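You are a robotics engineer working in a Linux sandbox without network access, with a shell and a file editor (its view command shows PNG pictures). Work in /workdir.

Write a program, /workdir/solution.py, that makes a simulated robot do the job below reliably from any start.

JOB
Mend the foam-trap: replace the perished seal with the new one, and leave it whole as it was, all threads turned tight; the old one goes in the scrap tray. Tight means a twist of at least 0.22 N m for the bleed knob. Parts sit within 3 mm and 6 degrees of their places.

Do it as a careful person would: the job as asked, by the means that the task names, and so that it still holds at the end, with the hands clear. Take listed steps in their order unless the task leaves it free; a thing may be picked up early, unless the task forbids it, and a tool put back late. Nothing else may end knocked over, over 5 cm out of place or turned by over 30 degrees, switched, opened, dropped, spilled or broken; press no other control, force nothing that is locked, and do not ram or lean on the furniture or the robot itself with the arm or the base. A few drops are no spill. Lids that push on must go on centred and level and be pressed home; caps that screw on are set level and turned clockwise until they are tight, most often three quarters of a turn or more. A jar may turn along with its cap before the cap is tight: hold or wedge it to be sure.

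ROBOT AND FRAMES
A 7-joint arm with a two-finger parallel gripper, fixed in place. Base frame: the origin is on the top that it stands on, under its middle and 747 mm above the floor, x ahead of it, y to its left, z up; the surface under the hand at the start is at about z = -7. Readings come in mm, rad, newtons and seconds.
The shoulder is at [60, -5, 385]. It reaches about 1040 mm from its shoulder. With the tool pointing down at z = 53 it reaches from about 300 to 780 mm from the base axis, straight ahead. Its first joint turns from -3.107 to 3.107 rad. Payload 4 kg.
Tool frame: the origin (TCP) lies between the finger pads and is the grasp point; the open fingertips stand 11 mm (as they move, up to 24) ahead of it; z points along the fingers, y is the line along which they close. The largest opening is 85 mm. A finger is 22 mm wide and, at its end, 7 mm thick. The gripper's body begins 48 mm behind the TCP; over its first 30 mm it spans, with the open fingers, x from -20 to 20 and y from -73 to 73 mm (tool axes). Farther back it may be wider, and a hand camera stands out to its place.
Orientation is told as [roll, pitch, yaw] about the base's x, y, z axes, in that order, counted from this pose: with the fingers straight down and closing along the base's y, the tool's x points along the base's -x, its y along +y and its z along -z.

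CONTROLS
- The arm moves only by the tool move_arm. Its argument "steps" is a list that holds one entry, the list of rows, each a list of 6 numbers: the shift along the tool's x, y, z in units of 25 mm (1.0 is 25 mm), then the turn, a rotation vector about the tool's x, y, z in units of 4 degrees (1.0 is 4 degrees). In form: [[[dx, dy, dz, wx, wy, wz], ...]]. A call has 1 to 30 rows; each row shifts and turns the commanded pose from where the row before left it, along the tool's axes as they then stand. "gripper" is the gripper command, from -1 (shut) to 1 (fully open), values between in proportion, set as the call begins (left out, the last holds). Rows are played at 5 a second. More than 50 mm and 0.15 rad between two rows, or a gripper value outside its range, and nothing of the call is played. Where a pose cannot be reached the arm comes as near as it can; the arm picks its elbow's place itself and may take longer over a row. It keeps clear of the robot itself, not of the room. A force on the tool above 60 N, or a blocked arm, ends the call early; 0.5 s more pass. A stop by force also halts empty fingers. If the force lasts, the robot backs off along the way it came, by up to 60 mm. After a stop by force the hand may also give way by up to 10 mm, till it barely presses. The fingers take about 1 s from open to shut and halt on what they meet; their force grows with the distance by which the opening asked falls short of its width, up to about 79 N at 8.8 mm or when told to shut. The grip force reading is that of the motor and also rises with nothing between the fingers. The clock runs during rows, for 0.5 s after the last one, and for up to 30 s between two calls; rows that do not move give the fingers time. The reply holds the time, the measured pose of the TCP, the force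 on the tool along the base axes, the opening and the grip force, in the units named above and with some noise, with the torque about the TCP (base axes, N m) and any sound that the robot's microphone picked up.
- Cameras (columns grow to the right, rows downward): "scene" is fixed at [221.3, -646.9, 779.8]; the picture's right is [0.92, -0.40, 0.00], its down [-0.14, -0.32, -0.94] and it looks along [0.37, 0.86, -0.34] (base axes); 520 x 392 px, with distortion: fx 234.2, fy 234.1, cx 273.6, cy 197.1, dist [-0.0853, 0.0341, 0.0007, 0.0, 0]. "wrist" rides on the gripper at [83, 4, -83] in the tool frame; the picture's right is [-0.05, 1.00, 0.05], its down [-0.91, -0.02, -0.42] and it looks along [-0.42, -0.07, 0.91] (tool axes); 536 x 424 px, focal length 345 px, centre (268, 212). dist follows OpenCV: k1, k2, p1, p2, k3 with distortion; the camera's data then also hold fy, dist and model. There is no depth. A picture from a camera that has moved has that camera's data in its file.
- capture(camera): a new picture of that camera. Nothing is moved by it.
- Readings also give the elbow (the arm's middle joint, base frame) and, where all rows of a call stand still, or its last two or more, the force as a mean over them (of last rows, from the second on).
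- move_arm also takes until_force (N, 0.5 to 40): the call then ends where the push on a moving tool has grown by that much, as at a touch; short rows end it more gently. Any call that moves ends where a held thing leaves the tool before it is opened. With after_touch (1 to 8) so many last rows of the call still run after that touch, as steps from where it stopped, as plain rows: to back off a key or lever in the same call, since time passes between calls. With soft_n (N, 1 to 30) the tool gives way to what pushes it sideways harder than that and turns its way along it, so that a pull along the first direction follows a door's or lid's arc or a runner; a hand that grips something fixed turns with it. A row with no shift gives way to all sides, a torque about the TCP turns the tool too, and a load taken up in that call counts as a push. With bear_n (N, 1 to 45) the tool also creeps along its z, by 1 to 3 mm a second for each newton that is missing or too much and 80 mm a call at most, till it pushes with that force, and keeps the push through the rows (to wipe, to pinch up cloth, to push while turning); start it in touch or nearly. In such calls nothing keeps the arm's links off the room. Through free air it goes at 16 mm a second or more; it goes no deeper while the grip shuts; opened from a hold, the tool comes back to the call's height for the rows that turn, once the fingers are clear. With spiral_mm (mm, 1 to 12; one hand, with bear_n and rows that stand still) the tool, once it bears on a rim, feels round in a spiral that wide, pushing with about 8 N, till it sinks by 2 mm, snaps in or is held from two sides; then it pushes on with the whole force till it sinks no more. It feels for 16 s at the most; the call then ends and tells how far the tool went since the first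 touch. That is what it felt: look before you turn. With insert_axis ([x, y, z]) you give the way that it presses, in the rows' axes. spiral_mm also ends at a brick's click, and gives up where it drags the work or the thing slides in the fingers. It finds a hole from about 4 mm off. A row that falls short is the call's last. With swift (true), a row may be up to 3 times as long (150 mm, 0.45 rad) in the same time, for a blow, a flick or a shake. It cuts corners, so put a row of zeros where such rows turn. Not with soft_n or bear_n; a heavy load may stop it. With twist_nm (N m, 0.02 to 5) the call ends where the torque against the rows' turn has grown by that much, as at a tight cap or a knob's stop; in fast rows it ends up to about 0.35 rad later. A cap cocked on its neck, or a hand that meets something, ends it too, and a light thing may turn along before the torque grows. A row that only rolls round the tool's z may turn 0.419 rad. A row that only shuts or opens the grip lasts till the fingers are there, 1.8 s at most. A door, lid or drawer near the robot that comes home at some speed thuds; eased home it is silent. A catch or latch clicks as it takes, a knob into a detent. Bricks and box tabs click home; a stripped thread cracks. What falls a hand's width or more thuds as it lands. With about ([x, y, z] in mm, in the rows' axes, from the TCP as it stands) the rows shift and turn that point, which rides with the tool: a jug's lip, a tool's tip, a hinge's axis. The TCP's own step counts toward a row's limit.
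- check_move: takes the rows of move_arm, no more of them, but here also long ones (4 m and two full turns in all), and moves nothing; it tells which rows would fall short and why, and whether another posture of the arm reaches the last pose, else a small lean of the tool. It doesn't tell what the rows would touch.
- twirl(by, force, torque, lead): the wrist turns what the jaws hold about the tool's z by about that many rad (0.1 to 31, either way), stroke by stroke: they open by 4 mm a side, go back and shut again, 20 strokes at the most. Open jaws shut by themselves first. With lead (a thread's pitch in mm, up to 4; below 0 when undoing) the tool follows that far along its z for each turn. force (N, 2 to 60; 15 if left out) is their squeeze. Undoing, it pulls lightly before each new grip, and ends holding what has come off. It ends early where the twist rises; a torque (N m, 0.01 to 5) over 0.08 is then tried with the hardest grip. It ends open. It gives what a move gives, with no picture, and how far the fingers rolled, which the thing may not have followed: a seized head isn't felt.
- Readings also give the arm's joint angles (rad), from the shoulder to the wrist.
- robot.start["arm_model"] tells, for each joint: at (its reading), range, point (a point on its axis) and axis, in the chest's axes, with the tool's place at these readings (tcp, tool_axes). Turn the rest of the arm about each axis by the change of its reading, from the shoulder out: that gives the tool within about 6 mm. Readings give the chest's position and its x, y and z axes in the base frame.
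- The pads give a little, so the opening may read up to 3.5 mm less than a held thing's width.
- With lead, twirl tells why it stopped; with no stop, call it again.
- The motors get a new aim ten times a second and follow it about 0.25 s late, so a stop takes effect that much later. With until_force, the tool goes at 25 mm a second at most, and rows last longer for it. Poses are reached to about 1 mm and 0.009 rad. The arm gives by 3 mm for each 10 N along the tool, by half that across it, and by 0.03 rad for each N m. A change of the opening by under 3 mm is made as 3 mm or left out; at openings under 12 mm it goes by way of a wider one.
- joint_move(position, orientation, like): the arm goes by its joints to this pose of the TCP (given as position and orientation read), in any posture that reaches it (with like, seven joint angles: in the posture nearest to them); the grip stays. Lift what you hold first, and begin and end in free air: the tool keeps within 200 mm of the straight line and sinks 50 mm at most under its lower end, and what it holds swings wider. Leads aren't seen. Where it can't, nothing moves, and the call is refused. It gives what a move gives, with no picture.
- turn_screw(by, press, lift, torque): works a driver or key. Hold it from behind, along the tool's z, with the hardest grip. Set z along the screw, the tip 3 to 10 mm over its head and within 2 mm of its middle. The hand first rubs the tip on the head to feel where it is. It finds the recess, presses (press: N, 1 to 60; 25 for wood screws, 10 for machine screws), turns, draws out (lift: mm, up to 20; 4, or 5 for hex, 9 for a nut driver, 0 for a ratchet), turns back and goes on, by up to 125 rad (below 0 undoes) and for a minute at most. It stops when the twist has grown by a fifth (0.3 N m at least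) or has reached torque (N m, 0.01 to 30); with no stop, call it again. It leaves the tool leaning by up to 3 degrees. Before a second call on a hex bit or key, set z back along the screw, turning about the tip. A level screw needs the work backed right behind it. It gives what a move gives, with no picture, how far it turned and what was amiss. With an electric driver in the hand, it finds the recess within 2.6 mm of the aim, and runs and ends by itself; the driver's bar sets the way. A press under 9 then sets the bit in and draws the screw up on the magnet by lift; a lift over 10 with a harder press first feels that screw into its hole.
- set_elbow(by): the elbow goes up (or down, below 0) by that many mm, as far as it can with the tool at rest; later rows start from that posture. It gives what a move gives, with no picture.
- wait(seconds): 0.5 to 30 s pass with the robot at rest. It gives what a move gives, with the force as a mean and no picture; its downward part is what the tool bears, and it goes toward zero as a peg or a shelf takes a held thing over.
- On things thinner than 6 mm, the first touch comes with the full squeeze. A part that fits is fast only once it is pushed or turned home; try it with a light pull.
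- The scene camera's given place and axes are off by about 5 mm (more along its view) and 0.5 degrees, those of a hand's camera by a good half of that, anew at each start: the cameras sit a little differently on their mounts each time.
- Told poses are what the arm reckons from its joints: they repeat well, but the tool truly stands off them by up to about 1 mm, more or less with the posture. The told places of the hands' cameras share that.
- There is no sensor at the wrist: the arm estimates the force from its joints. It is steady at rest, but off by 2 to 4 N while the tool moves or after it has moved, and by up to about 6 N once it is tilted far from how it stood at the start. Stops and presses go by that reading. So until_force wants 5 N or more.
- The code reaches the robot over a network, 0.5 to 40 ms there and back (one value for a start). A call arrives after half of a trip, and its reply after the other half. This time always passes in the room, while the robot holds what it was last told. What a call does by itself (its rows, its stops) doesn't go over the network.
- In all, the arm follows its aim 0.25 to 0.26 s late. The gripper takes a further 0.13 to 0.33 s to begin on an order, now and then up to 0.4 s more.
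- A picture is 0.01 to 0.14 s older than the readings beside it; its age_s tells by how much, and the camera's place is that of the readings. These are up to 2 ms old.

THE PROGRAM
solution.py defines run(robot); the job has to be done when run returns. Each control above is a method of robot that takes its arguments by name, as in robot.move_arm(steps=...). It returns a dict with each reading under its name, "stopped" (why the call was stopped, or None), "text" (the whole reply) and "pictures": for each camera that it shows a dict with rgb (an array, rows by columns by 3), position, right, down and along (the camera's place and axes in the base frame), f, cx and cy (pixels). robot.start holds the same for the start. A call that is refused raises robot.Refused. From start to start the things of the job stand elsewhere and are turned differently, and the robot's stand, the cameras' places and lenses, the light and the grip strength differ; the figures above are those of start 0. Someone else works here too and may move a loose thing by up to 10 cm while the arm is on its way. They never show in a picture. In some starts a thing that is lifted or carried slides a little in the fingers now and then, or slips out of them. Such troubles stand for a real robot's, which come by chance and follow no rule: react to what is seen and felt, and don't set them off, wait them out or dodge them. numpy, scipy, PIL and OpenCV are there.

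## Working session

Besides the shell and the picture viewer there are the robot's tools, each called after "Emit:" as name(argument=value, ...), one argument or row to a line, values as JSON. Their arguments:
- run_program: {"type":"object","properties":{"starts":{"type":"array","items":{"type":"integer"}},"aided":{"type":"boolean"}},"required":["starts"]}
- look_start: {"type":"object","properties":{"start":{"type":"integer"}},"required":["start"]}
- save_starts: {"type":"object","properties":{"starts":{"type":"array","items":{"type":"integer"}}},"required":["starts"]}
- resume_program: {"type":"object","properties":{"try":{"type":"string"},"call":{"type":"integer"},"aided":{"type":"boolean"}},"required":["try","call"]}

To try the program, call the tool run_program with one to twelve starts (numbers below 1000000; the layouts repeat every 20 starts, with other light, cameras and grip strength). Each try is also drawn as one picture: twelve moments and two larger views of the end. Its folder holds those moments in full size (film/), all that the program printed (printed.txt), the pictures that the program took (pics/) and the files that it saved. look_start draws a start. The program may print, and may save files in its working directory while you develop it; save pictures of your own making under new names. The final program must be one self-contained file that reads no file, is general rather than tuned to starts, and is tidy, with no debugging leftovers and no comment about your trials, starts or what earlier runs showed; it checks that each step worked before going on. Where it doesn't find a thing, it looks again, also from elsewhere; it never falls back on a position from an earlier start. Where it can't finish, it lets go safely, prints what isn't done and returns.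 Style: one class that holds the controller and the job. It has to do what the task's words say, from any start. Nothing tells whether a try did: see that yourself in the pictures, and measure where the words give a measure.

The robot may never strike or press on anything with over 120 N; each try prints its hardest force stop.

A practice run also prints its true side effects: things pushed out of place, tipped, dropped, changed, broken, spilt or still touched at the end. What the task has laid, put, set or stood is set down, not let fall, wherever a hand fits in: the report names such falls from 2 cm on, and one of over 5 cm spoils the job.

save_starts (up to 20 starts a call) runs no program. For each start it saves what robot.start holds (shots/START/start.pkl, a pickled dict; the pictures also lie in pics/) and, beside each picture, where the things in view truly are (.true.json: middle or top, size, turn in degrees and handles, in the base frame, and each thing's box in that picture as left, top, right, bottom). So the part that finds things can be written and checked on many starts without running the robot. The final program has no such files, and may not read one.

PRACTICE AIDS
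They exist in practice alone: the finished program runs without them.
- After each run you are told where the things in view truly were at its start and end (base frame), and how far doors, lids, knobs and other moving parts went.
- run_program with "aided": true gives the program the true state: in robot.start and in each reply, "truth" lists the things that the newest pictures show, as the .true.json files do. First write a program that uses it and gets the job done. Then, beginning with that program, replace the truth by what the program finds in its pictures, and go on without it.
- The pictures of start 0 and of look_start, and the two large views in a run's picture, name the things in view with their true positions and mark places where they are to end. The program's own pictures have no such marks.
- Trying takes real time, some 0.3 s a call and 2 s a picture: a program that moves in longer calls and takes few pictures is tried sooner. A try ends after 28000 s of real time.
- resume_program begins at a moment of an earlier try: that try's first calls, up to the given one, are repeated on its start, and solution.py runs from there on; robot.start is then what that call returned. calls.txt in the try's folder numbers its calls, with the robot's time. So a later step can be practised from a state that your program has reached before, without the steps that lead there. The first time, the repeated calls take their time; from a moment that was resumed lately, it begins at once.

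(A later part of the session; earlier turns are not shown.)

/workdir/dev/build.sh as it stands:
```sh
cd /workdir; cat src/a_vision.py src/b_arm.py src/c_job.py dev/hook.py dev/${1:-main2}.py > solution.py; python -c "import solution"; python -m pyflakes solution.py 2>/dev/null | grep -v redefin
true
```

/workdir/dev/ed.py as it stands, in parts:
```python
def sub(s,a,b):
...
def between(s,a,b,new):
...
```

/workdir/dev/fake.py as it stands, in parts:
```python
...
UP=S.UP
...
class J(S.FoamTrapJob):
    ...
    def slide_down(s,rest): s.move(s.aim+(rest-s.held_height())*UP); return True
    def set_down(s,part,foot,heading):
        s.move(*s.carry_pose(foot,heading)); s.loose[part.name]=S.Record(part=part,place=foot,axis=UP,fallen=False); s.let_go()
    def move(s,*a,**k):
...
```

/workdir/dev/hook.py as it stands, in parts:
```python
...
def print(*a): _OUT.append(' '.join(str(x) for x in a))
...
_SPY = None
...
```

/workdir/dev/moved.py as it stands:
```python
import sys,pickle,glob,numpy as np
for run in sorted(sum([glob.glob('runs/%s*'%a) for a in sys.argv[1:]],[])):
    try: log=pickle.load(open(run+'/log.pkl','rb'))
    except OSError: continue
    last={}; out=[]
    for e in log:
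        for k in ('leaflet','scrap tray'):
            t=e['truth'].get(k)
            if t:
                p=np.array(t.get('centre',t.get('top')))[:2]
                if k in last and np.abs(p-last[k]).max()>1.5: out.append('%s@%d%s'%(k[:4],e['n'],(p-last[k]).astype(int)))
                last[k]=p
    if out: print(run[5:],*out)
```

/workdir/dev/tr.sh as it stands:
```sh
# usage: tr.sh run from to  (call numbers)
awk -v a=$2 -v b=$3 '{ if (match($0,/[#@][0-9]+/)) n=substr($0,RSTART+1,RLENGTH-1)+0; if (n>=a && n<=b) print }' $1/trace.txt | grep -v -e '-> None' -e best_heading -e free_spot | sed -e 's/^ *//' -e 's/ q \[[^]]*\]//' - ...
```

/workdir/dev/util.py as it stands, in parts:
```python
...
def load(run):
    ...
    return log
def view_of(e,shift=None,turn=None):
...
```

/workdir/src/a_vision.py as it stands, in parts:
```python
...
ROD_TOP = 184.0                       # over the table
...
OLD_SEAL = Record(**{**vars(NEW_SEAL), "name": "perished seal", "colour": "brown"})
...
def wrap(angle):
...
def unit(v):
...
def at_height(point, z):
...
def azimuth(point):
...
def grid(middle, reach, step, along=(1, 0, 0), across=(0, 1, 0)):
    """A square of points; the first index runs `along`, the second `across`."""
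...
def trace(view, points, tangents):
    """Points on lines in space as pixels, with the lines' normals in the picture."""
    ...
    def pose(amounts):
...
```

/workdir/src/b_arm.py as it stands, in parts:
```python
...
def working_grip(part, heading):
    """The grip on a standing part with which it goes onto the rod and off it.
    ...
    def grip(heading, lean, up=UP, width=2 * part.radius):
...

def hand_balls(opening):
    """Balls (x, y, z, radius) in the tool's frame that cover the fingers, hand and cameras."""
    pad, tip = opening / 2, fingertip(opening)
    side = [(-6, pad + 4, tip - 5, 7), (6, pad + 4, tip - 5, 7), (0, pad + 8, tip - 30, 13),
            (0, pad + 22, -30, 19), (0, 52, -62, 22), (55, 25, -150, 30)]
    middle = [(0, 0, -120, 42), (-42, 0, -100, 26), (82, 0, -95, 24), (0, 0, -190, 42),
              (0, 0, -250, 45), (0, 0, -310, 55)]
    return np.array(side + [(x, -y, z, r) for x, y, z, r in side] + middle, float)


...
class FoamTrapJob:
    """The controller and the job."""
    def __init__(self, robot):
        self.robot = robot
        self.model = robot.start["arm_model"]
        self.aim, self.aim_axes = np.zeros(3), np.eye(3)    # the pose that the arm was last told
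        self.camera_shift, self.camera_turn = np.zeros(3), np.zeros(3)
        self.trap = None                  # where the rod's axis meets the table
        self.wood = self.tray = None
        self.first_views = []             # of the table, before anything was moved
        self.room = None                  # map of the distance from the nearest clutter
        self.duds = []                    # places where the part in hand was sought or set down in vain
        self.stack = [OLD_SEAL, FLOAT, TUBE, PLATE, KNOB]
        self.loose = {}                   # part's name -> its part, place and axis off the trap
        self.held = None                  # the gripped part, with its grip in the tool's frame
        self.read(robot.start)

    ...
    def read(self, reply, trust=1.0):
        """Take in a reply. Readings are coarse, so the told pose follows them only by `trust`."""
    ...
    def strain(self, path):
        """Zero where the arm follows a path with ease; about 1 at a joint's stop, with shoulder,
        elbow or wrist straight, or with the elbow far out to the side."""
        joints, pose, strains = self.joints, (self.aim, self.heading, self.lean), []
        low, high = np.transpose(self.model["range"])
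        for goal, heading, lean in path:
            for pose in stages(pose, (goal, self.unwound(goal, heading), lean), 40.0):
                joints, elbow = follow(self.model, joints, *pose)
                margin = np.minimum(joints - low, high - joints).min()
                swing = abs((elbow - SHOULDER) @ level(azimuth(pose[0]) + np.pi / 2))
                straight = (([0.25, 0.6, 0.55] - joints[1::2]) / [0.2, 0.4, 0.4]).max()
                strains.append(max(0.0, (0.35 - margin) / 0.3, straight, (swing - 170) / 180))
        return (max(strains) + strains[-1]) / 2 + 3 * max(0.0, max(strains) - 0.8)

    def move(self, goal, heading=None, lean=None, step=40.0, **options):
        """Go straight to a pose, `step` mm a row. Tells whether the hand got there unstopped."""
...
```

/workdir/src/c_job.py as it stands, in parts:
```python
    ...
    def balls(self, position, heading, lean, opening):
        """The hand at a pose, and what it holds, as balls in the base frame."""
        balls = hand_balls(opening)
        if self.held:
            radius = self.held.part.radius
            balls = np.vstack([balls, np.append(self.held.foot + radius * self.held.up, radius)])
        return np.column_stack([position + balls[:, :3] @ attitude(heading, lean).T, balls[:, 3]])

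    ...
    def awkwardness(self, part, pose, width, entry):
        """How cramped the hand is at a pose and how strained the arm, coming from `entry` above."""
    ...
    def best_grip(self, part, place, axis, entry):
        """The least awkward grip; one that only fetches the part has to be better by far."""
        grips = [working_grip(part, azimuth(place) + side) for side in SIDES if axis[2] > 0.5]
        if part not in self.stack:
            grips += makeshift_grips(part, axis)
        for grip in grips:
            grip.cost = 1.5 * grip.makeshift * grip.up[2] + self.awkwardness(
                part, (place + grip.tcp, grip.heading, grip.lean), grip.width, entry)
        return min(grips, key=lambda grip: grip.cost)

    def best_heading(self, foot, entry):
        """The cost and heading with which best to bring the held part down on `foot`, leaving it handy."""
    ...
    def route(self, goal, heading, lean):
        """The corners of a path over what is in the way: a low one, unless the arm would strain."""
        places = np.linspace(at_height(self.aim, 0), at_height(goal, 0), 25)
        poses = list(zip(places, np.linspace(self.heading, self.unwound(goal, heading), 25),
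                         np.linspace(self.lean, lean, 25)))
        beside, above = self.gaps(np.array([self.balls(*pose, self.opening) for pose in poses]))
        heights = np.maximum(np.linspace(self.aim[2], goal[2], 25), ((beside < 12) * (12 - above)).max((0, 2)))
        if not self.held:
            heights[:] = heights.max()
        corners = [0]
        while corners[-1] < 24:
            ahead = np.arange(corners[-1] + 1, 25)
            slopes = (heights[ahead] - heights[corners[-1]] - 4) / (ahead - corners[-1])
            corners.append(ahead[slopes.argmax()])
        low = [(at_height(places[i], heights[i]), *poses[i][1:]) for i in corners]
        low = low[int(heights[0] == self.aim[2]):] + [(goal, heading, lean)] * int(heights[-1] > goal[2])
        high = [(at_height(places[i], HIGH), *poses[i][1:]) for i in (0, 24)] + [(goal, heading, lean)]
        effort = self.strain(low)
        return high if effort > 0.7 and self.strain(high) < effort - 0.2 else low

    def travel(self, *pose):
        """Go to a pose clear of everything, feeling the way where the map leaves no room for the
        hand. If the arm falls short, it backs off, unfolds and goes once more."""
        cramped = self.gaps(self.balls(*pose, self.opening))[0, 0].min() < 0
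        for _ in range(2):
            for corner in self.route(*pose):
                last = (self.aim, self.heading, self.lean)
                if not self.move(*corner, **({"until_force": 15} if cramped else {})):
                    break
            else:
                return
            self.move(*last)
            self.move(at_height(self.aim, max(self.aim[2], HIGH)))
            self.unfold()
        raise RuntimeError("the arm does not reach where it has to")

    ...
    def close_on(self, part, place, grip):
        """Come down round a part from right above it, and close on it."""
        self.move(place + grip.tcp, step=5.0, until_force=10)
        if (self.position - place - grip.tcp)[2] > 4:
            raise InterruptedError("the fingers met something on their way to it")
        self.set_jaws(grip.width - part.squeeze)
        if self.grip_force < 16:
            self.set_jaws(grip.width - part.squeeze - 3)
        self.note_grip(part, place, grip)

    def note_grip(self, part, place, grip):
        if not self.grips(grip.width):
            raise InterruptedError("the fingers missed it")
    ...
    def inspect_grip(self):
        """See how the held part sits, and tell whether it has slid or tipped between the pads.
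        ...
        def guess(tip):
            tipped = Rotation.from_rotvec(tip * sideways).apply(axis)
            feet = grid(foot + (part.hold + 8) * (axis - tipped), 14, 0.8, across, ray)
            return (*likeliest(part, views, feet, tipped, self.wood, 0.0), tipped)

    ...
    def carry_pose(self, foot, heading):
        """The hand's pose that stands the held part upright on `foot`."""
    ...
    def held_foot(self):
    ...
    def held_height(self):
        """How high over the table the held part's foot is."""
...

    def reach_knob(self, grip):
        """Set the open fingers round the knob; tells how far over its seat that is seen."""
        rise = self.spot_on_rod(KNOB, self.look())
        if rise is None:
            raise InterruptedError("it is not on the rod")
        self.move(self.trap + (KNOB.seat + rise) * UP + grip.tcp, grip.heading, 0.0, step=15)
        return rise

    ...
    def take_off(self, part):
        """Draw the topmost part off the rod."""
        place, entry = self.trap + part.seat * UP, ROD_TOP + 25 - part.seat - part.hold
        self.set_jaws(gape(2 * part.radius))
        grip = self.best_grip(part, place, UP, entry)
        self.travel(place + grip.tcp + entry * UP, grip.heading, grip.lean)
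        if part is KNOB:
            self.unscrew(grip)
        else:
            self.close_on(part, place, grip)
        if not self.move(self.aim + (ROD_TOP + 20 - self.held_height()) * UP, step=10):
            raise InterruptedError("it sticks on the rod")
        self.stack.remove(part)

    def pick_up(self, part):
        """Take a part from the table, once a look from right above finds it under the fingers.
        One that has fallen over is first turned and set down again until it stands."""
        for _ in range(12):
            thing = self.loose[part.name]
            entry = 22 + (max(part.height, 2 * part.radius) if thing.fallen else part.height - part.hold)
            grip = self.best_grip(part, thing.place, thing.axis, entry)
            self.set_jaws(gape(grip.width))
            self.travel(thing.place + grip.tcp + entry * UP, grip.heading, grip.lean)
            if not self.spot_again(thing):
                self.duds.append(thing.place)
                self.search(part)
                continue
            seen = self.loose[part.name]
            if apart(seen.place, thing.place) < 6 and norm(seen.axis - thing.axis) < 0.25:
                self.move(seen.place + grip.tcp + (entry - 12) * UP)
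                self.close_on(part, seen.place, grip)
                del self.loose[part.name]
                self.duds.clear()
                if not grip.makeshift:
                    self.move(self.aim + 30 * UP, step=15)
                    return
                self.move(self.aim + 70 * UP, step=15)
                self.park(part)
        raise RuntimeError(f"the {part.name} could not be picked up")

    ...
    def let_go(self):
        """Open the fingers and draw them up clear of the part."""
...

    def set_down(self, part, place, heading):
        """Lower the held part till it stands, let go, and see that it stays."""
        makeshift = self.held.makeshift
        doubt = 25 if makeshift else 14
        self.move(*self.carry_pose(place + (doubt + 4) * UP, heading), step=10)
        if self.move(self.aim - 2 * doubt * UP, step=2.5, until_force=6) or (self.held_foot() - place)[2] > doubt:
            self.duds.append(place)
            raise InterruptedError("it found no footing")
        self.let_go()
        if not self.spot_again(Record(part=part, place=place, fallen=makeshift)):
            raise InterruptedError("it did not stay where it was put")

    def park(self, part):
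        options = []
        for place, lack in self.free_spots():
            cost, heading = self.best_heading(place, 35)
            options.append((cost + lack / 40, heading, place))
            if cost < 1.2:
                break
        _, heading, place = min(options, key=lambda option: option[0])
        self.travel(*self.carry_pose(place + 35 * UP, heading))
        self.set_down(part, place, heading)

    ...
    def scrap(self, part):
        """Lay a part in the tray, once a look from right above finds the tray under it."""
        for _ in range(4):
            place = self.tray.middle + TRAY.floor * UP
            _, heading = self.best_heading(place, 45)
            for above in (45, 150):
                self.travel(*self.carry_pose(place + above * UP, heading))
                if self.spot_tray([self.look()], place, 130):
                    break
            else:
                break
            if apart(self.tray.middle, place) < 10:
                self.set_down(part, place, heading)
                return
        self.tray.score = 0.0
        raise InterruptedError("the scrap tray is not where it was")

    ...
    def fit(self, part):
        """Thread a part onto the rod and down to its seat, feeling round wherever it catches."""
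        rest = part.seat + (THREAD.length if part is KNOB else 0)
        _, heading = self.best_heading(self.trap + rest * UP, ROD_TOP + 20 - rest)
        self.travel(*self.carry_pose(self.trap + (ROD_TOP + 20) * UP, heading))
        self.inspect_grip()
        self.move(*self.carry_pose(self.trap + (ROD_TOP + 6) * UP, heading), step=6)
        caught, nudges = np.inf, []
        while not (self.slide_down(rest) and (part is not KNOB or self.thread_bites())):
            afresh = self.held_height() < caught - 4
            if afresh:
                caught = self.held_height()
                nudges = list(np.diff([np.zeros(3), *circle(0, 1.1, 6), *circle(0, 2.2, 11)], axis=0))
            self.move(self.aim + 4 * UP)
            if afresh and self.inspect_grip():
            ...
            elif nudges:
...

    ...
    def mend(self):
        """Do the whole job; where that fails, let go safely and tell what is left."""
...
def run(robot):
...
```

```bash
cd /workdir && python - <<'EOF'
import sys; sys.path.insert(0,'dev')
from ed import *
s=open('src/b_arm.py').read()
s=sub(s,'''def hand_balls(opening):''','''def leeway(part):
    """The room to keep under a carried part, which may slide down as far as the fingers reach."""
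    return max(20.0, part.height - part.hold + 6)


def hand_balls(opening):''')
s=sub(s,'''        self.stack = [OLD_SEAL''','''        self.misses = []                  # grips that have failed on that part
        self.stack = [OLD_SEAL''')
open('src/b_arm.py','w').write(s)

s=open('src/c_job.py').read()
s=sub(s,'''            radius = self.held.part.radius
            balls = np.vstack([balls, np.append(self.held.foot + radius * self.held.up, radius)])
''','''            radius, slide = self.held.part.radius, leeway(self.held.part) - 20
            balls = np.vstack([balls, np.append(self.held.foot + (radius - slide) * self.held.up, radius)])
''')
s=sub(s,'''            grip.cost = 1.5 * grip.makeshift * grip.up[2] + self.awkwardness(
''','''            misses = sum(abs(wrap(miss.heading - grip.heading)) + abs(miss.lean - grip.lean) < 0.3
                         for miss in self.misses)
            grip.cost = 1.5 * (grip.makeshift * grip.up[2] + misses) + self.awkwardness(
''')
s=sub(s,"            heights[:] = heights.max()\n","            heights = np.maximum(heights, min(heights.max(), 200))\n")
s=sub(s,'''        self.move(place + grip.tcp, step=5.0, until_force=10)
''','''        self.misses.append(grip)
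        self.move(place + grip.tcp, step=5.0, until_force=10)
''')
s=sub(s,'''        self.note_grip(part, place, grip)

''','''        self.note_grip(part, place, grip)
        self.misses.clear()

''')
s=sub(s,"if not self.move(self.aim + (ROD_TOP + 20 - self.held_height()) * UP, step=10):","if not self.lift_clear():")
s=sub(s,"        self.move(self.aim + (ROD_TOP + 20 - self.held_height()) * UP, step=10)\n","        self.lift_clear()\n")
s=sub(s,'''    def reach_knob(self, grip):''','''    def lift_clear(self):
        """Raise the held part till it is higher than the rod."""
        return self.move(self.aim + (ROD_TOP + leeway(self.held.part) - self.held_height()) * UP, step=10)

    def reach_knob(self, grip):''')
s=sub(s,"self.move(self.aim + 30 * UP, step=15)","self.move(self.aim + (leeway(part) + 10) * UP, step=15)")
s=between(s,"    def set_down(self","        self.let_go()\n",'''    def set_down(self, part, place):
        """Lower the held part till it stands, let go, and see that it stays.

        One that lands early has met something or has slid in the fingers; a second place tells which.
        """
        makeshift = self.held.makeshift
        landed = not self.move(at_height(self.aim, place[2]), step=2.5, until_force=6)
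        early = (self.held_foot() - place)[2]
        if not landed or early > (25 if makeshift else 14):
            self.held.foot -= landed * early * self.held.up
            self.duds.append(place)
            raise InterruptedError("it found no footing")
''')
s=sub(s,"self.best_heading(place, 35)","self.best_heading(place, 45)")
s=sub(s,'''place + 35 * UP, heading))
        self.set_down(part, place, heading)''','''place + 45 * UP, heading))
        self.set_down(part, place)''')
s=sub(s,"self.set_down(part, place, heading)","self.set_down(part, place)")
s=sub(s,'''        _, heading = self.best_heading(self.trap + rest * UP, ROD_TOP + 20 - rest)
        self.travel(*self.carry_pose(self.trap + (ROD_TOP + 20) * UP, heading))
        self.inspect_grip()
        self.move(*self.carry_pose(self.trap + (ROD_TOP + 6) * UP, heading), step=6)
''','''        _, heading = self.best_heading(self.trap + rest * UP, ROD_TOP + leeway(part) - rest)
        self.travel(*self.carry_pose(self.trap + (ROD_TOP + leeway(part)) * UP, heading))
        self.inspect_grip()
        self.move(*self.carry_pose(self.trap + (ROD_TOP + 6) * UP, heading), step=5, until_force=10)
''')
s=sub(s,'''            feet = grid(foot + (part.hold + 8) * (axis - tipped), 14, 0.8, across, ray)
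''','''            middle = foot + (part.hold + 8) * (axis - tipped) - (leeway(part) - 20) / 2 * UP
            feet = grid(middle, 7 + 0.35 * leeway(part), 0.8, across, ray)
''')
open('src/c_job.py','w').write(s)
s=open('dev/fake.py').read()
s=sub(s,'''def set_down(s,part,foot,heading):
        s.move(*s.carry_pose(foot,heading))''','''def set_down(s,part,foot):
        s.move(*s.carry_pose(foot,s.heading))''')
open('dev/fake.py','w').write(s)
EOF
python dev/fake.py 60 | cut -c1-200 | tail
cat > dev/t22.py <<'EOF'
# offline inspect_grip, with the believed foot displaced as if the part had slid
import sys,re,types,collections; sys.path.insert(0,'dev')
from util import *
S=types.ModuleType('S'); exec(''.join(open('src/%s.py'%f).read() for f in('a_vision','b_arm','c_job')),S.__dict__)
P={p.name:p for p in (S.KNOB,S.PLATE,S.TUBE,S.FLOAT,S.NEW_SEAL,S.OLD_SEAL)}
def arr(s): return np.array([float(x) for x in s.split()])
def one(run):
    log={e['n']:e for e in load(run)}; T=open(run+'/trace.txt').read(); out=[]; seen=set()
    for name,up,foot,n in re.findall(r'HELD \{part=(.*?) width.*? up=\[(.*?)\] foot=\[(.*?)\].*\n *@(\d+) inspect_grip',T):
        if name in seen: continue
        seen.add(name); e=log[int(n)]; v=view_of(e); part=P[name]
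        for frac in (0,0.7):
            j=S.FoamTrapJob.__new__(S.FoamTrapJob); j.look=lambda:v; j.axes=e['axes']; j.position=e['position']; j.wood=e['wood']
            j.held=Record(part=part,up=unit(arr(up)),foot=arr(foot)+frac*(part.height-part.hold)*arr(up)); t0=time.time(); r=j.inspect_grip()
            d=e['axes']@(j.held.foot-arr(foot)); out.append(((name,frac),np.hypot(*d[:2]),abs(d[2]),time.time()-t0,run[6:]))
    return out
from multiprocessing import Pool
D=collections.defaultdict(list)
for o in Pool(2).map(one,sorted([r[:-10] for a in sys.argv[1:] for r in glob.glob('runs/%s*/trace.txt'%a)])):
    for k,*x in o: D[k].append(x)
for k in sorted(D): print(*k,len(D[k]),'t%.1f'%max(x[2] for x in D[k]),' '.join('%.1f/%.1f'%tuple(x[:2]) for x in sorted(D[k],reverse=True)[:7]),max(D[k])[3])
EOF
timeout 500 python dev/t22.py 023 024
```

```text
Stopped: the arm does not reach where it has to.
Not done: perished seal put in the scrap tray, new seal fitted, float fitted, sight tube fitted, top plate fitted, bleed knob screwed tight
45 short2 lat200(sur) ez534 q6 -0.61(per) q4 1.24-2.50 q7 2.9 zh313 t136 f34:1.8 f47:0.0 p34:-0.5
high 0 of 60
bleed knob 0 22 t0.0 0.0/0.0 0.0/0.0 0.0/0.0 0.0/0.0 0.0/0.0 0.0/0.0 0.0/0.0 24_start64
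bleed knob 0.7 22 t0.3 1.8/1.9 1.7/2.0 1.4/1.5 0.9/1.0 0.8/0.9 0.7/0.8 0.7/0.8 24_start66
float 0 22 t0.1 0.2/0.1 0.2/0.0 0.1/0.0 0.1/0.0 0.1/0.0 0.1/0.0 0.1/0.0 23_start31
float 0.7 22 t0.7 0.5/2.5 0.5/2.7 0.5/1.6 0.4/1.9 0.4/2.3 0.4/1.7 0.3/1.9 24_start66
new seal 0 22 t0.2 0.1/0.0 0.1/0.0 0.1/0.0 0.0/0.0 0.0/0.0 0.0/0.0 0.0/0.0 24_start60
new seal 0.7 22 t0.2 1.9/7.2 1.9/7.2 1.9/7.2 1.9/7.2 1.8/7.2 1.7/7.3 1.7/7.3 23_start20
sight tube 0 22 t0.6 0.2/0.2 0.2/0.2 0.2/0.2 0.2/0.2 0.2/0.2 0.1/0.1 0.1/0.1 24_start75
sight tube 0.7 22 t0.7 2.2/4.9 1.5/1.5 1.3/1.3 1.2/1.8 1.2/1.0 0.9/0.9 0.9/0.4 24_start79
top plate 0 22 t0.0 0.0/0.0 0.0/0.0 0.0/0.0 0.0/0.0 0.0/0.0 0.0/0.0 0.0/0.0 24_start72
top plate 0.7 22 t0.3 1.0/1.1 1.0/1.1 0.9/0.9 0.8/1.0 0.8/0.8 0.7/0.8 0.6/0.8 24_start66
```

```bash
cd /workdir && cat > dev/t23.py <<'EOF'
import sys; sys.path.insert(0,'dev'); n=int(sys.argv[1]); sys.argv=['x']
import fake
from fake import *
np.set_printoptions(precision=2,suppress=True,linewidth=200)
bg=S.FoamTrapJob.best_grip; bh=S.FoamTrapJob.best_heading
def f(s,part,place,axis,entry):
    if part is S.OLD_SEAL:
        print('at',s.aim,s.joints)
        for side in S.SIDES:
            g=S.working_grip(part,S.azimuth(place)+side); pose=(place+g.tcp,g.heading,g.lean); path=s.route(pose[0]+entry*UP,*pose[1:])+[pose]
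            print('%.2f awk %.2f strain %.2f z'%(side,s.awkwardness(part,pose,34,entry),s.strain(path)),[round(p[0][2]) for p in path])
    return bg(s,part,place,axis,entry)
def h(s,foot,entry):
    r=bh(s,foot,entry); print(s.held.part.name,foot,r[0],r[1]-S.azimuth(foot)); return r
S.FoamTrapJob.best_grip=f; S.FoamTrapJob.best_heading=h
print(one(n))
EOF
python dev/t23.py 45
```

```text
bleed knob [491.   7.  -8.] 0.043227011332780396 0.0
top plate [541. 347.  -8.] 0.07500153017286548 0.25
sight tube [451. 117.  -8.] 0.0 0.0
float [471. 237.  -8.] 0.8081918586475189 0.0
at [463.9  232.87  81.62] [ 0.74  0.85  0.3   2.29 -2.74  0.5   2.66]
-2.50 awk 39.04 strain 15.95 z [200, 231, 231, 227, 77]
-2.25 awk 37.14 strain 14.69 z [200, 231, 231, 227, 77]
-2.00 awk 35.09 strain 13.34 z [200, 227, 77]
-1.75 awk 32.87 strain 11.90 z [200, 227, 77]
-1.50 awk 23.18 strain 10.36 z [200, 227, 77]
-1.25 awk 15.38 strain 9.02 z [200, 227, 77]
-1.00 awk 11.58 strain 7.67 z [200, 227, 77]
-0.75 awk 8.92 strain 5.89 z [200, 227, 77]
-0.50 awk 6.14 strain 4.01 z [200, 227, 77]
-0.25 awk 7.21 strain 4.80 z [200, 227, 77]
0.00 awk 7.76 strain 5.17 z [200, 227, 77]
0.25 awk 7.14 strain 4.74 z [200, 227, 77]
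0.50 awk 10.65 strain 7.07 z [200, 227, 77]
0.75 awk 19.02 strain 12.63 z [200, 227, 77]
1.00 awk 13.84 strain 9.17 z [200, 227, 77]
1.25 awk 16.98 strain 11.25 z [200, 227, 77]
1.50 awk 22.01 strain 14.59 z [200, 227, 77]
1.75 awk 26.73 strain 17.72 z [200, 227, 77]
2.00 awk 31.09 strain 20.62 z [200, 227, 77]
2.25 awk 35.23 strain 23.36 z [200, 227, 77]
2.50 awk 39.01 strain 25.87 z [200, 227, 77]
Stopped: the arm does not reach where it has to.
Not done: perished seal put in the scrap tray, new seal fitted, float fitted, sight tube fitted, top plate fitted, bleed knob screwed tight
45 short2 lat200(sur) ez534 q6 -0.61(per) q4 1.24-2.50 q7 2.9 zh313 t136 f34:1.8 f47:0.0 p34:-0.5
```

```bash
cd /workdir && python - <<'EOF'
import glob,re,numpy as np
for r in sorted(glob.glob('runs/02[345]*/trace.txt')):
    Q=np.array([eval(q) for q in re.findall(r' q (\[.*?\])',open(r).read())])
    print(r[5:-10],'q3 %.1f q5 %.2f q6 %.2f q7 %.2f'%(abs(Q[:,2]).max(),abs(Q[:,4]).max(),Q[:,5].min(),abs(Q[:,6]).max()),end=' | ')
EOF
```

```text
023_start16 q3 1.5 q5 1.01 q6 0.41 q7 3.06 | 023_start17 q3 1.3 q5 0.94 q6 0.46 q7 3.05 | 023_start20 q3 1.3 q5 0.93 q6 0.28 q7 3.05 | 023_start23 q3 1.2 q5 0.85 q6 0.45 q7 3.06 | 023_start27 q3 2.0 q5 1.07 q6 0.66 q7 2.80 | 023_start29 q3 1.3 q5 0.96 q6 0.41 q7 3.07 | 023_start31 q3 1.3 q5 0.84 q6 0.20 q7 2.97 | 023_start33 q3 1.2 q5 0.96 q6 0.46 q7 2.98 | 023_start34 q3 1.3 q5 0.95 q6 0.36 q7 3.06 | 023_start38 q3 0.9 q5 2.44 q6 0.43 q7 2.88 | 023_start41 q3 1.2 q5 0.92 q6 0.34 q7 3.05 | 023_start42 q3 1.1 q5 1.17 q6 0.29 q7 3.03 | 024_start27 q3 1.3 q5 0.93 q6 0.45 q7 3.06 | 024_start33 q3 1.2 q5 0.95 q6 0.46 q7 3.06 | 024_start60 q3 1.3 q5 0.93 q6 0.26 q7 3.07 | 024_start62 q3 1.2 q5 0.90 q6 0.49 q7 3.05 | 024_start64 q3 1.6 q5 0.99 q6 0.36 q7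 3.07 | 024_start65 q3 1.4 q5 1.03 q6 0.28 q7 3.07 | 024_start66 q3 1.4 q5 0.98 q6 0.41 q7 3.06 | 024_start68 q3 1.4 q5 1.07 q6 0.41 q7 3.06 | 024_start70 q3 1.3 q5 0.84 q6 0.44 q7 3.07 | 024_start72 q3 1.5 q5 1.53 q6 0.43 q7 2.93 | 024_start75 q3 1.3 q5 0.97 q6 0.41 q7 3.07 | 024_start79 q3 0.9 q5 0.72 q6 0.45 q7 2.86 | 025_start0 q3 1.6 q5 1.41 q6 0.43 q7 3.06 | 025_start1 q3 1.2 q5 0.94 q6 0.42 q7 2.88 | 025_start19 q3 1.6 q5 2.40 q6 0.15 q7 2.96 | 025_start2 q3 1.2 q5 1.33 q6 0.56 q7 2.92 | 025_start3 q3 1.6 q5 1.43 q6 0.45 q7 3.07 | 025_start4 q3 1.4 q5 0.94 q6 0.37 q7 3.07 | 025_start5 q3 1.5 q5 1.03 q6 0.39 q7 2.96 | 025_start6 q3 1.4 q5 0.98 q6 0.27 q7 3.06 | 025_start7 q3 1.3 q5 0.94 q6 0.30 q7 2.97 | 025_start8 q3 1.4 q5 0.99 q6 0.40 q7 3.06 | 
```

```bash
cd /workdir && python - <<'EOF'
import sys; sys.path.insert(0,'dev')
from ed import *
s=open('src/b_arm.py').read()
s=sub(s,'''elbow or wrist straight, or with the elbow far out to the side."""''','''elbow or wrist straight, with the elbow far out to the side or the forearm rolled over."""''')
s=sub(s,'''                strains.append(max(0.0, (0.35 - margin) / 0.3, straight, (swing - 170) / 180))
''','''                rolled = (abs(joints[4]) - 1.2) / 0.8
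                strains.append(max(0.0, (0.35 - margin) / 0.3, straight, (swing - 170) / 180, rolled))
''')
open('src/b_arm.py','w').write(s)
s=open('src/c_job.py').read()
s=sub(s,'raise RuntimeError("the arm does not reach where it has to")','raise InterruptedError("the arm does not reach where it has to")')
open('src/c_job.py','w').write(s)
EOF
timeout 570 python dev/fake.py 200 | cut -c1-200 | tail -30
```

```text
50 short0 lat295(sig) ez369 q6 0.29(per) q4 0.67-2.04 q7 2.4 zh315 t228 f43:1.5 f56:2.0 p43:1.5 p78:-0.5 n56:-2.5 n43:-2.5 f56:-2.5 f43:-2.5
75 short0 lat239(new) ez443 q6 0.16(new) q4 0.66-2.23 q7 2.5 zh314 t244 f36:2.2 f61:2.0 p36:2.5 p58:1.2 n37:-2.5 n36:-1.2 CRAMPED CRAMPED f61:1.0 f36:1.8 s36:-0.5
83 short0 lat198(sur) ez452 q6 0.54(sig) q4 0.65-1.92 q7 2.7 zh335 t258 f46:2.5 f62:1.5 p46:2.5 p72:1.2 n48:1.7 CRAMPED CRAMPED CRAMPED CRAMPED n46:2.5 f62:1.8 f46:2.5
91 short0 lat275(new) ez457 q6 0.39(new) q4 0.74-1.95 q7 2.5 zh392 t285 b43:-2.2 f49:2.5 f49:1.5 p49:2.5 p71:1.2 n55:-1.5 CRAMPED CRAMPED CRAMPED CRAMPED n49:2.5 f49:1.5 f49:2.5 b43:-2.0
99 short0 lat210(flo) ez384 q6 0.37(per) q4 0.41-1.91 q7 2.4 zh397 t275 b44:-2.2 t44:-2.5 f55:1.0 f61:-2.2 p55:1.0 p33:2.5 n55:1.2 CRAMPED CRAMPED CRAMPED n55:1.0 f61:-2.2 f55:1.0 t44:-2.5 b44:-1.8
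155 short0 lat239(new) ez443 q6 0.16(new) q4 0.66-2.23 q7 2.5 zh314 t250 b46:-1.8 f36:2.2 f61:2.0 p36:2.5 p59:1.2 n36:-2.5 n36:-1.2 CRAMPED CRAMPED CRAMPED f61:1.0 f36:1.8 s36:-0.5 b46:-0.5
170 short0 lat282(sig) ez363 q6 0.24(per) q4 0.55-1.94 q7 2.3 zh315 t228 f43:1.5 f60:1.8 p43:1.5 p78:-0.8 n59:-2.2 n43:-2.5 f60:-2.2 f43:-2.5
171 short0 lat201(cal) ez434 q6 0.53(new) q4 0.59-1.92 q7 2.5 zh392 t279 b43:-2.2 f49:2.5 f49:1.5 p49:2.5 p69:1.5 n56:1.2 CRAMPED CRAMPED CRAMPED CRAMPED CRAMPED n49:2.5 f49:1.5 f49:2.5 b43:-2.2
195 short0 lat238(new) ez444 q6 0.16(new) q4 0.66-2.23 q7 2.5 zh314 t244 f36:2.2 f61:2.0 p36:2.2 p59:1.2 n37:-2.2 n36:-1.2 CRAMPED CRAMPED CRAMPED f61:1.0 f36:1.8 s36:-0.5
high 0 of 200
```

```bash
cd /workdir && cat > dev/main6.py <<'EOF'
def _main(job):
    rng = np.random.default_rng(int(abs(job.position).sum() * 1000))
    note = job.note_grip
    def ng(part, place, grip):
        note(part, place, grip)
        if rng.uniform() < 0.55:
            d, x = rng.uniform(0.3, 0.8) * (part.height - part.hold), rng.uniform(-3, 3)
            job.held.foot = job.held.foot + d * job.held.up + x * np.cross(job.held.up, [0, 1, 0])
            print('FAKE', part.name, _SPY.n, '%.1f %.1f' % (d, x))
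    job.note_grip = ng
    job.mend()
EOF
sh dev/build.sh main6
```

```text
(no output)
```

Emit:
run_program(
  starts=[7,5,9,10,11,12,15,18],
  aided=true,
)

```text
start 7: the program ran to its end; ended at 861 s after 292 calls; force stops 0; side effects: none; picture: runs/026_start7/film.png
truly, at the start (base frame, mm): seal middle [535.0, 301.0, -1.0], turned 42.0 degrees; float middle [399.0, 179.0, 84.0], turned 9.0 degrees; sight tube middle [399.0, 179.0, 98.0], turned 9.0 degrees; top plate middle [399.0, 179.0, 156.0], turned 9.0 degrees; bleed knob middle [399.0, 179.0, 176.0], turned 9.0 degrees; perished seal middle [399.0, 179.0, 57.0], turned 9.0 degrees; scrap tray top [642.0, 260.0, -3.0], turned -71.0 degrees
truly, at the end (base frame, mm): seal middle [399.0, 179.0, 57.0], turned 66.0 degrees; float middle [398.0, 180.0, 84.0], turned 8.0 degrees; sight tube middle [399.0, 179.0, 98.0], turned 9.0 degrees; top plate middle [399.0, 180.0, 156.0], turned 15.0 degrees; bleed knob middle [399.0, 179.0, 176.0], turned -99.0 degrees; perished seal middle [648.0, 259.0, 3.0], turned 91.0 degrees; scrap tray top [642.0, 260.0, -3.0], turned -71.0 degrees
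float 201 11.2 0.1
FAKE sight tube 225 19.5 0.2
FAKE top plate 245 7.2 -2.2
The foam-trap is mended.
END 787 s 234 MB

start 5: the program ran to its end; ended at 844 s after 377 calls; force stops 0; side effects: none; picture: runs/026_start5/film.png
truly, at the start (base frame, mm): seal middle [501.0, 141.0, -4.0], turned -147.0 degrees; float middle [331.0, 197.0, 81.0], turned -6.0 degrees; sight tube middle [331.0, 197.0, 95.0], turned -6.0 degrees; top plate middle [331.0, 197.0, 153.0], turned -6.0 degrees; bleed knob middle [331.0, 197.0, 175.0], turned 67.0 degrees; perished seal middle [331.0, 197.0, 54.0], turned -6.0 degrees; scrap tray top [622.0, 243.0, -6.0], turned 18.0 degrees; leaflet middle [168.0, 443.0, 123.0], turned -7.0 degrees
truly, at the end (base frame, mm): float middle [330.0, 198.0, 81.0], turned 51.0 degrees; sight tube middle [331.0, 197.0, 95.0], turned -34.0 degrees; top plate middle [331.0, 197.0, 153.0], turned -6.0 degrees; bleed knob middle [331.0, 197.0, 173.0], turned -176.0 degrees; perished seal middle [622.0, 243.0, 0.0], turned -48.0 degrees; scrap tray top [622.0, 243.0, -6.0], turned 18.0 degrees; leaflet middle [168.0, 443.0, 123.0], turned -7.0 degrees
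 seal 255 4.9 0.7
FAKE sight tube 303 22.8 -2.8
FAKE top plate 328 11.4 0.6
The foam-trap is mended.
END 761 s 236 MB

start 9: the program ran to its end; ended at 871 s after 288 calls; force stops 0; side effects: none; picture: runs/026_start9/film.png
truly, at the start (base frame, mm): seal middle [671.0, -25.0, -2.0], turned 150.0 degrees; float middle [442.0, 81.0, 83.0], turned -11.0 degrees; sight tube middle [442.0, 81.0, 97.0], turned -11.0 degrees; top plate middle [442.0, 81.0, 155.0], turned -11.0 degrees; bleed knob middle [442.0, 81.0, 174.0], turned -11.0 degrees; perished seal middle [442.0, 81.0, 56.0], turned -11.0 degrees; scrap tray top [633.0, 110.0, -4.0], turned 127.0 degrees; scrap tray middle [633.0, 110.0, 4.0], turned 127.0 degrees
truly, at the end (base frame, mm): seal middle [442.0, 81.0, 56.0], turned 136.0 degrees; float middle [443.0, 81.0, 83.0], turned -11.0 degrees; sight tube middle [442.0, 80.0, 97.0], turned -16.0 degrees; top plate middle [442.0, 81.0, 155.0], turned -11.0 degrees; bleed knob middle [442.0, 81.0, 175.0], turned -116.0 degrees; perished seal middle [634.0, 112.0, 2.0], turned 5.0 degrees; scrap tray top [633.0, 110.0, -4.0], turned 127.0 degrees; scrap tray middle [633.0, 110.0, 4.0], turned 127.0 degrees; leaflet middle [205.0, 301.0, 124.0], turned -9.0 degrees
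 trying again.
FAKE perished seal 167 8.5 1.1
FAKE sight tube 222 10.4 -1.6
The foam-trap is mended.
END 796 s 236 MB

start 10: the program ran to its end; ended at 930 s after 349 calls; force stops 0; side effects: none; picture: runs/026_start10/film.png
truly, at the start (base frame, mm): seal middle [567.0, -94.0, 0.0], turned -70.0 degrees; float middle [483.0, 45.0, 85.0], turned -7.0 degrees; sight tube middle [483.0, 45.0, 99.0], turned -7.0 degrees; top plate middle [483.0, 45.0, 157.0], turned -7.0 degrees; bleed knob middle [483.0, 45.0, 177.0], turned 122.0 degrees; perished seal middle [483.0, 45.0, 58.0], turned -7.0 degrees; scrap tray top [782.0, -43.0, -2.0], turned 23.0 degrees
truly, at the end (base frame, mm): seal middle [484.0, 46.0, 58.0], turned -12.0 degrees; float middle [483.0, 46.0, 85.0], turned -4.0 degrees; sight tube middle [484.0, 46.0, 99.0], turned -6.0 degrees; top plate middle [483.0, 46.0, 157.0], turned 130.0 degrees; bleed knob middle [483.0, 45.0, 177.0], turned 171.0 degrees; perished seal middle [783.0, -41.0, 4.0], turned -89.0 degrees; scrap tray top [783.0, -43.0, -2.0], turned 23.0 degrees
ngers; trying again.
FAKE top plate 268 10.5 0.7
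FAKE top plate 281 9.9 0.8
The foam-trap is mended.
END 797 s 260 MB

start 11: the program ran to its end; ended at 825 s after 280 calls; force stops 0; side effects: none; picture: runs/026_start11/film.png
truly, at the start (base frame, mm): seal middle [566.0, 222.0, -2.0], turned -99.0 degrees; float middle [413.0, 346.0, 83.0], turned 12.0 degrees; sight tube middle [413.0, 346.0, 97.0], turned 12.0 degrees; top plate middle [413.0, 346.0, 155.0], turned 12.0 degrees; bleed knob middle [413.0, 346.0, 176.0], turned -164.0 degrees; perished seal middle [413.0, 346.0, 56.0], turned 12.0 degrees; scrap tray top [626.0, 398.0, -4.0], turned 6.0 degrees
truly, at the end (base frame, mm): float middle [412.0, 347.0, 83.0], turned 26.0 degrees; sight tube middle [412.0, 345.0, 97.0], turned 12.0 degrees; top plate middle [413.0, 346.0, 155.0], turned 12.0 degrees; bleed knob middle [413.0, 346.0, 175.0], turned -142.0 degrees; perished seal middle [626.0, 401.0, 2.0], turned -68.0 degrees; scrap tray top [627.0, 398.0, -4.0], turned 6.0 degrees; leaflet middle [205.0, 484.0, 125.0], turned 18.0 degrees; scrap tray middle [627.0, 398.0, 5.0], turned 6.0 degrees
 127 10.9 -0.5
FAKE perished seal 141 5.7 0.5
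FAKE sight tube 212 12.2 -1.1
The foam-trap is mended.
END 739 s 237 MB

start 12: the program ran to its end; ended at 797 s after 275 calls; force stops 0; side effects: none; picture: runs/026_start12/film.png
truly, at the start (base frame, mm): seal middle [144.0, 574.0, 2.0], turned -62.0 degrees; float middle [30.0, 414.0, 87.0], turned 57.0 degrees; sight tube middle [30.0, 414.0, 101.0], turned 57.0 degrees; top plate middle [30.0, 414.0, 159.0], turned 57.0 degrees; bleed knob middle [30.0, 414.0, 180.0], turned 160.0 degrees; scrap tray top [277.0, 664.0, 0.0], turned 12.0 degrees
truly, at the end (base frame, mm): float middle [30.0, 415.0, 87.0], turned -89.0 degrees; sight tube middle [31.0, 414.0, 101.0], turned 58.0 degrees; top plate middle [30.0, 414.0, 159.0], turned 58.0 degrees; bleed knob middle [30.0, 414.0, 179.0], turned -135.0 degrees; perished seal middle [273.0, 671.0, 6.0], turned -51.0 degrees; scrap tray top [277.0, 665.0, 0.0], turned 12.0 degrees; leaflet middle [-287.0, 356.0, 128.0], turned 60.0 degrees
float 180 23.9 -2.4
FAKE top plate 227 4.8 0.6
FAKE bleed knob 248 13.4 0.4
The foam-trap is mended.
END 713 s 234 MB

start 15: the program ran to its end; ended at 795 s after 253 calls; force stops 0; side effects: none; picture: runs/026_start15/film.png
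truly, at the start (base frame, mm): seal middle [425.0, 69.0, -1.0], turned 97.0 degrees; float middle [350.0, 210.0, 84.0], turned -4.0 degrees; sight tube middle [350.0, 210.0, 98.0], turned -4.0 degrees; top plate middle [350.0, 210.0, 156.0], turned -4.0 degrees; bleed knob middle [350.0, 210.0, 176.0], turned -4.0 degrees; perished seal middle [350.0, 210.0, 57.0], turned -4.0 degrees; scrap tray top [624.0, 61.0, -3.0], turned -36.0 degrees; scrap tray middle [624.0, 61.0, 5.0], turned -36.0 degrees
truly, at the end (base frame, mm): seal middle [349.0, 210.0, 57.0], turned 122.0 degrees; float middle [349.0, 211.0, 84.0], turned -4.0 degrees; sight tube middle [350.0, 210.0, 98.0], turned -5.0 degrees; top plate middle [350.0, 210.0, 156.0], turned 0.0 degrees; bleed knob middle [350.0, 210.0, 176.0], turned -122.0 degrees; perished seal middle [626.0, 62.0, 3.0], turned -106.0 degrees; scrap tray top [624.0, 61.0, -3.0], turned -36.0 degrees; leaflet middle [154.0, 433.0, 125.0], turned 3.0 degrees
eal 134 5.0 -0.5
FAKE sight tube 173 13.1 -0.1
FAKE bleed knob 212 5.5 -2.2
The foam-trap is mended.
END 720 s 236 MB

start 18: the program ran to its end; ended at 858 s after 314 calls; force stops 0; side effects: none; picture: runs/026_start18/film.png
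truly, at the start (base frame, mm): seal middle [257.0, 453.0, -1.0], turned -63.0 degrees; float middle [270.0, 569.0, 84.0], turned -84.0 degrees; sight tube middle [270.0, 569.0, 98.0], turned -84.0 degrees; top plate middle [270.0, 569.0, 156.0], turned -84.0 degrees; bleed knob middle [270.0, 569.0, 178.0], turned -5.0 degrees; perished seal middle [270.0, 569.0, 57.0], turned -84.0 degrees; scrap tray top [290.0, 331.0, -3.0], turned 10.0 degrees; line powder tin middle [692.0, 178.0, 59.0], turned -96.0 degrees
truly, at the end (base frame, mm): float middle [270.0, 570.0, 84.0], turned 171.0 degrees; sight tube middle [269.0, 569.0, 98.0], turned -79.0 degrees; top plate middle [269.0, 569.0, 156.0], turned -83.0 degrees; bleed knob middle [270.0, 569.0, 176.0], turned 166.0 degrees; perished seal middle [289.0, 332.0, 3.0], turned -100.0 degrees; scrap tray top [290.0, 331.0, -3.0], turned 10.0 degrees; scrap tray middle [290.0, 331.0, 6.0], turned 10.0 degrees
new seal 196 5.8 -1.6
FAKE float 227 20.1 -1.7
FAKE bleed knob 288 11.3 0.9
The foam-trap is mended.
END 795 s 283 MB
```

```bash
cd /workdir && python dev/sum.py 026 | sed -E 's/<[^>]*>//g; s/ +/ /g; s/; trying again.//g; s/the commanded pose i.{0,2}//g' | cut -c1-260; python dev/moved.py 026
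```

```text
026_start10 
 !!83 The sight tube: it found no footing 
 !!102 The sight tube: it found no footing seal:3 float:1 tube:1 STOP244: stopped in row 5: the held thing left the tool; 
 !!244 The top plate: it left the fingers [248 plate 0.24] SEARCH259 plate:1 knob:4
026_start11 
 !!98 The float: it found no footing 
 !!114 The float: it found no footing seal:3 float:1 tube:1 plate:1 knob:1
026_start12 
 !!103 The float: it found no footing seal:5 float:1 tube:1 plate:1 knob:1
026_start15 
 !!78 The sight tube: it found no footing seal:1 float:1 tube:1 plate:1 knob:3
026_start18 
 !!90 The float: it found no footing 
 !!108 The float: it found no footing STOP126: stopped in row 1: the held thing left the tool; 
 !!126 The float: it left the fingers [130 float 0.32] SEARCH142 SLID202[-30.9 90.6 207.2] SLID206[ 8. -0.3 -8.9] seal:4 SLID234[ 313.8 -235. 165.1] float:1 tube:1 plate:1 knob:1
026_start5 SLID132[-2.3 0.5 0.1] 
 !!240 The new seal: it does not go down to its seat seal:34 float:1 tube:2 plate:1 knob:1
026_start7 
 !!80 The sight tube: it found no footing 
 !!111 The float: it found no footing 
 !!129 The float: it found no footing seal:1 [215 float 0.35] float:1 tube:1 plate:1 knob:1
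026_start9 
 !!81 The sight tube: it found no footing 
 !!97 The sight tube: it found no footing 
 !!113 The sight tube: it found no footing 
 !!129 The sight tube: it found no footing seal:1 float:1 tube:1 plate:1 knob:1
```

```bash
cd /workdir && sh dev/tr.sh runs/026_start18 118 127 | grep -v -e off_tray | cut -c1-170; sh dev/tr.sh runs/026_start10 239 244 | cut -c1-170;  sh dev/tr.sh runs/026_start5 124 146 | cut -c1-200
```

```text
@118 find_part (float,0.00) -> {part=float place=[ 18.94 426.55 -6.73] fallen=False merit=1.44 score=0.57 handicap=0.00} TRUE [ 19. 427. -7.] tilt 0
@118 spot (float,8,0.66) -> True TRUE [ 19. 427. -7.] tilt 0
@118 spot_again ({part=float place=[ 18.94 426.5 -6.7 ] fallen=False merit=1.43 score=0.56 handicap=0.00}) -> True 
#119 396.8 [22.7,433.0,70.0] F [-0.5,-2.8,-1.0] w 58.5 0.1 
#120 399.1 [23.1,433.7,27.2] F [-0.9,-1.6,1.3] w 58.5 0.0 
#121 401.2 [23.1,433.8,27.1] F [-0.8,-1.6,1.6] w 35.7 43.8 
@ HELD {part=float width=36.00 makeshift=False axis=[ 0.47 0. -0.88] up=[ 0.47 0. -0.88] foot=[-8.66 -0. 33.61]} lean 28.1 base [ 18.72 426.93 -6.64] TRUE [ 19. 427. -7.]
#122 402.5 [22.8,433.3,77.1] F [-1.0,-0.9,2.2] w 35.7 44.2 
#123 404.4 [218.8,404.2,84.0] F [-2.0,-3.1,-1.8] w 35.7 44.0 
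#124 406.1 [377.4,380.6,83.7] F [0.5,-2.8,-0.5] w 35.7 43.6 
#125 407.1 [430.2,372.7,82.8] F [-1.3,-1.6,-0.1] w 35.7 43.4 
#126 408.3 [448.5,370.3,72.1] F [-0.9,-2.1,-2.1] w 29.1 0.1 STOP row 1: the held thing left the tool; the commanded pose is now the measured one 
The float: it left the fingers; trying again.
#127 409.7 [448.4,370.3,71.9] F [-0.9,-2.1,-2.1] w 85.2 0.1 
@239 off_tray () -> arr 
@239 find_part (top plate,0.00) -> {part=top plate place=[ 450.43 -205.18 -6.23] fallen=False merit=1.40 score=0.52 handicap=0.00} TRUE [ 450. -205. -6.] tilt 0
@239 spot (top plate,8,0.66) -> True TRUE [ 450. -205. -6.] tilt 0
@239 spot_again ({part=top plate place=[ 450.39 -205.18 -6.18] fallen=False merit=1.42 score=0.53 handicap=0.00}) -> True 
#240 590.0 [450.7,-205.8,42.5] F [0.8,1.0,-0.3] w 78.3 0.0 
#241 591.8 [450.3,-205.2,16.3] F [1.1,0.0,-0.6] w 78.3 0.0 
#242 593.8 [450.2,-205.2,16.4] F [1.1,0.0,-0.4] w 54.8 43.4 
@ HELD {part=top plate width=56.00 makeshift=False axis=[ 0. 0. -1.] up=[ 0. 0. -1.] foot=[-0. -0. 22.79]} lean 0.1 base [ 450.19 -205.32 -6.39] TRUE [ 450. -205. -6.] ti
#243 594.9 [450.2,-205.6,47.8] F [1.1,0.6,-2.7] w 54.8 43.6 
@243 off_tray () -> arr 
@243 off_tray () -> arr 
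@243 off_tray () -> arr 
@243 off_tray () -> arr 
@243 off_tray () -> arr 
@243 off_tray () -> arr 
@243 off_tray () -> arr 
@243 off_tray () -> arr 
@243 off_tray () -> arr 
@243 off_tray () -> arr 
@243 off_tray () -> arr 
@243 off_tray () -> arr 
@243 off_tray () -> arr 
@243 off_tray () -> arr 
@243 off_tray () -> arr 
@243 off_tray () -> arr 
@243 off_tray () -> arr 
@243 off_tray () -> arr 
@243 off_tray () -> arr 
@243 off_tray () -> arr 
@243 off_tray () -> arr 
@243 off_tray () -> arr 
@243 off_tray () -> arr 
@243 off_tray () -> arr 
@243 off_tray () -> arr 
@243 off_tray () -> arr 
@243 off_tray () -> arr 
@243 off_tray () -> arr 
@243 off_tray () -> arr 
@243 off_tray () -> arr 
@243 off_tray () -> arr 
@243 off_tray () -> arr 
@243 off_tray () -> arr 
@243 off_tray () -> arr 
@243 off_tray () -> arr 
@243 off_tray () -> arr 
@243 off_tray () -> arr 
@243 off_tray () -> arr 
@243 off_tray () -> arr 
@243 off_tray () -> arr 
@243 off_tray () -> arr 
@243 off_tray () -> arr 
@243 off_tray () -> arr 
@243 off_tray () -> arr 
#244 596.6 [464.1,-100.8,197.2] F [0.6,0.6,-1.4] w 49.9 0.0 STOP row 5: the held thing left the tool; the commanded pose is now the measured one 
The top plate: it left the fingers; trying again.
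#124 384.8 [366.0,186.3,203.5] F [0.4,-1.5,-0.1] w 32.0 19.3 
#125 385.5 [345.7,194.1,212.5] F [-0.5,-1.1,-0.5] w 32.0 18.7 
#126 386.2 [338.7,197.0,212.0] F [-0.2,-0.3,-1.2] w 32.0 18.7 
#127 386.9 [338.9,196.9,212.0] F [-0.4,-0.1,-1.3] w 32.0 19.4 
@128 fit_part (new seal) -> {foot=[334.17 196.63 183.25] axis=[-0. -0. 1.] match=0.49} TRUE [334. 197. 184.] tilt 4
@128 fit_part (new seal) -> {foot=[334.23 196.78 184.07] axis=[-0.07 -0. 1. ] match=0.59} TRUE [334. 197. 184.] tilt 4
@ HELD {part=new seal width=34.00 makeshift=False axis=[ 0.47 0. -0.88] up=[ 0.47 -0. -0.88] foot=[-2. 0. 19.07]} lean 28.1 base [331.75 197.05 194.21] TRUE [334. 197. 184.] tilt 4 TOOL [-5.96 -0.04 2
@128 inspect_grip () -> False 
#129 388.6 [339.1,196.6,203.2] F [-0.2,-1.4,1.6] w 32.0 18.8 STOP row 3
#130 389.9 [339.1,196.7,203.2] F [-0.9,-1.3,0.0] w 32.0 18.7 STOP row 3
@130 slide_down (58.00) -> False 
#131 390.6 [338.8,196.6,207.6] F [-1.3,-0.6,-1.3] w 32.0 18.7 
@132 fit_part (new seal) -> {foot=[333.94 196.41 178.71] axis=[ 0. -0. 1.] match=0.46} TRUE [334. 197. 179.] tilt 3
@132 fit_part (new seal) -> {foot=[335.72 196.68 178.46] axis=[-0.2 0. 0.98] match=0.54} TRUE [334. 197. 179.] tilt 3
@ HELD {part=new seal width=34.00 makeshift=False axis=[ 0.47 0. -0.88] up=[ 0.47 0. -0.88] foot=[-1.99 0. 19.07]} lean 28.1 base [331.51 196.69 189.86] TRUE [334. 197. 179.] tilt 3 TOOL [-6.49 0.34 2
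@132 inspect_grip () -> False 
#133 391.6 [338.5,197.9,207.1] F [-2.4,-1.2,-0.2] w 32.0 19.2 
#134 393.2 [338.7,197.6,203.2] F [-0.2,-1.3,-0.1] w 32.0 18.6 STOP row 5
@134 slide_down (58.00) -> False 
#135 393.9 [338.4,197.7,206.7] F [-1.2,-2.0,-1.3] w 32.0 19.1 
#136 394.6 [338.4,197.7,206.9] F [-1.1,-2.1,-1.3] w 32.0 19.5 
#137 396.3 [336.8,197.0,201.9] F [-1.5,-1.6,-0.4] w 32.0 18.8 STOP row 6
@137 slide_down (58.00) -> False 
#138 397.1 [337.9,197.4,206.4] F [-1.3,-1.4,-0.6] w 32.0 18.9 
#139 397.8 [338.2,196.4,206.2] F [-0.8,-0.8,-0.8] w 32.0 19.1 
#140 399.4 [336.5,196.5,201.4] F [-1.4,-0.8,1.0] w 32.0 19.1 STOP row 6
@140 slide_down (58.00) -> False 
#141 400.2 [337.5,196.0,205.4] F [-0.9,-1.1,-0.7] w 32.0 19.1 
#142 400.9 [338.7,195.4,205.3] F [-1.3,-0.1,-0.1] w 32.0 18.5 
#143 402.4 [338.8,195.3,203.3] F [-0.4,-1.2,0.5] w 32.0 19.1 STOP row 5
@143 slide_down (58.00) -> False 
#144 403.1 [338.4,195.2,207.4] F [-0.6,-1.2,-0.4] w 32.0 19.0 
#145 403.8 [339.6,195.8,207.5] F [-0.8,-1.2,-0.5] w 32.0 18.7 
#146 405.4 [339.5,196.1,203.3] F [-0.6,-2.0,0.5] w 32.0 18.8 STOP row 5
@146 slide_down (58.00) -> False 
```

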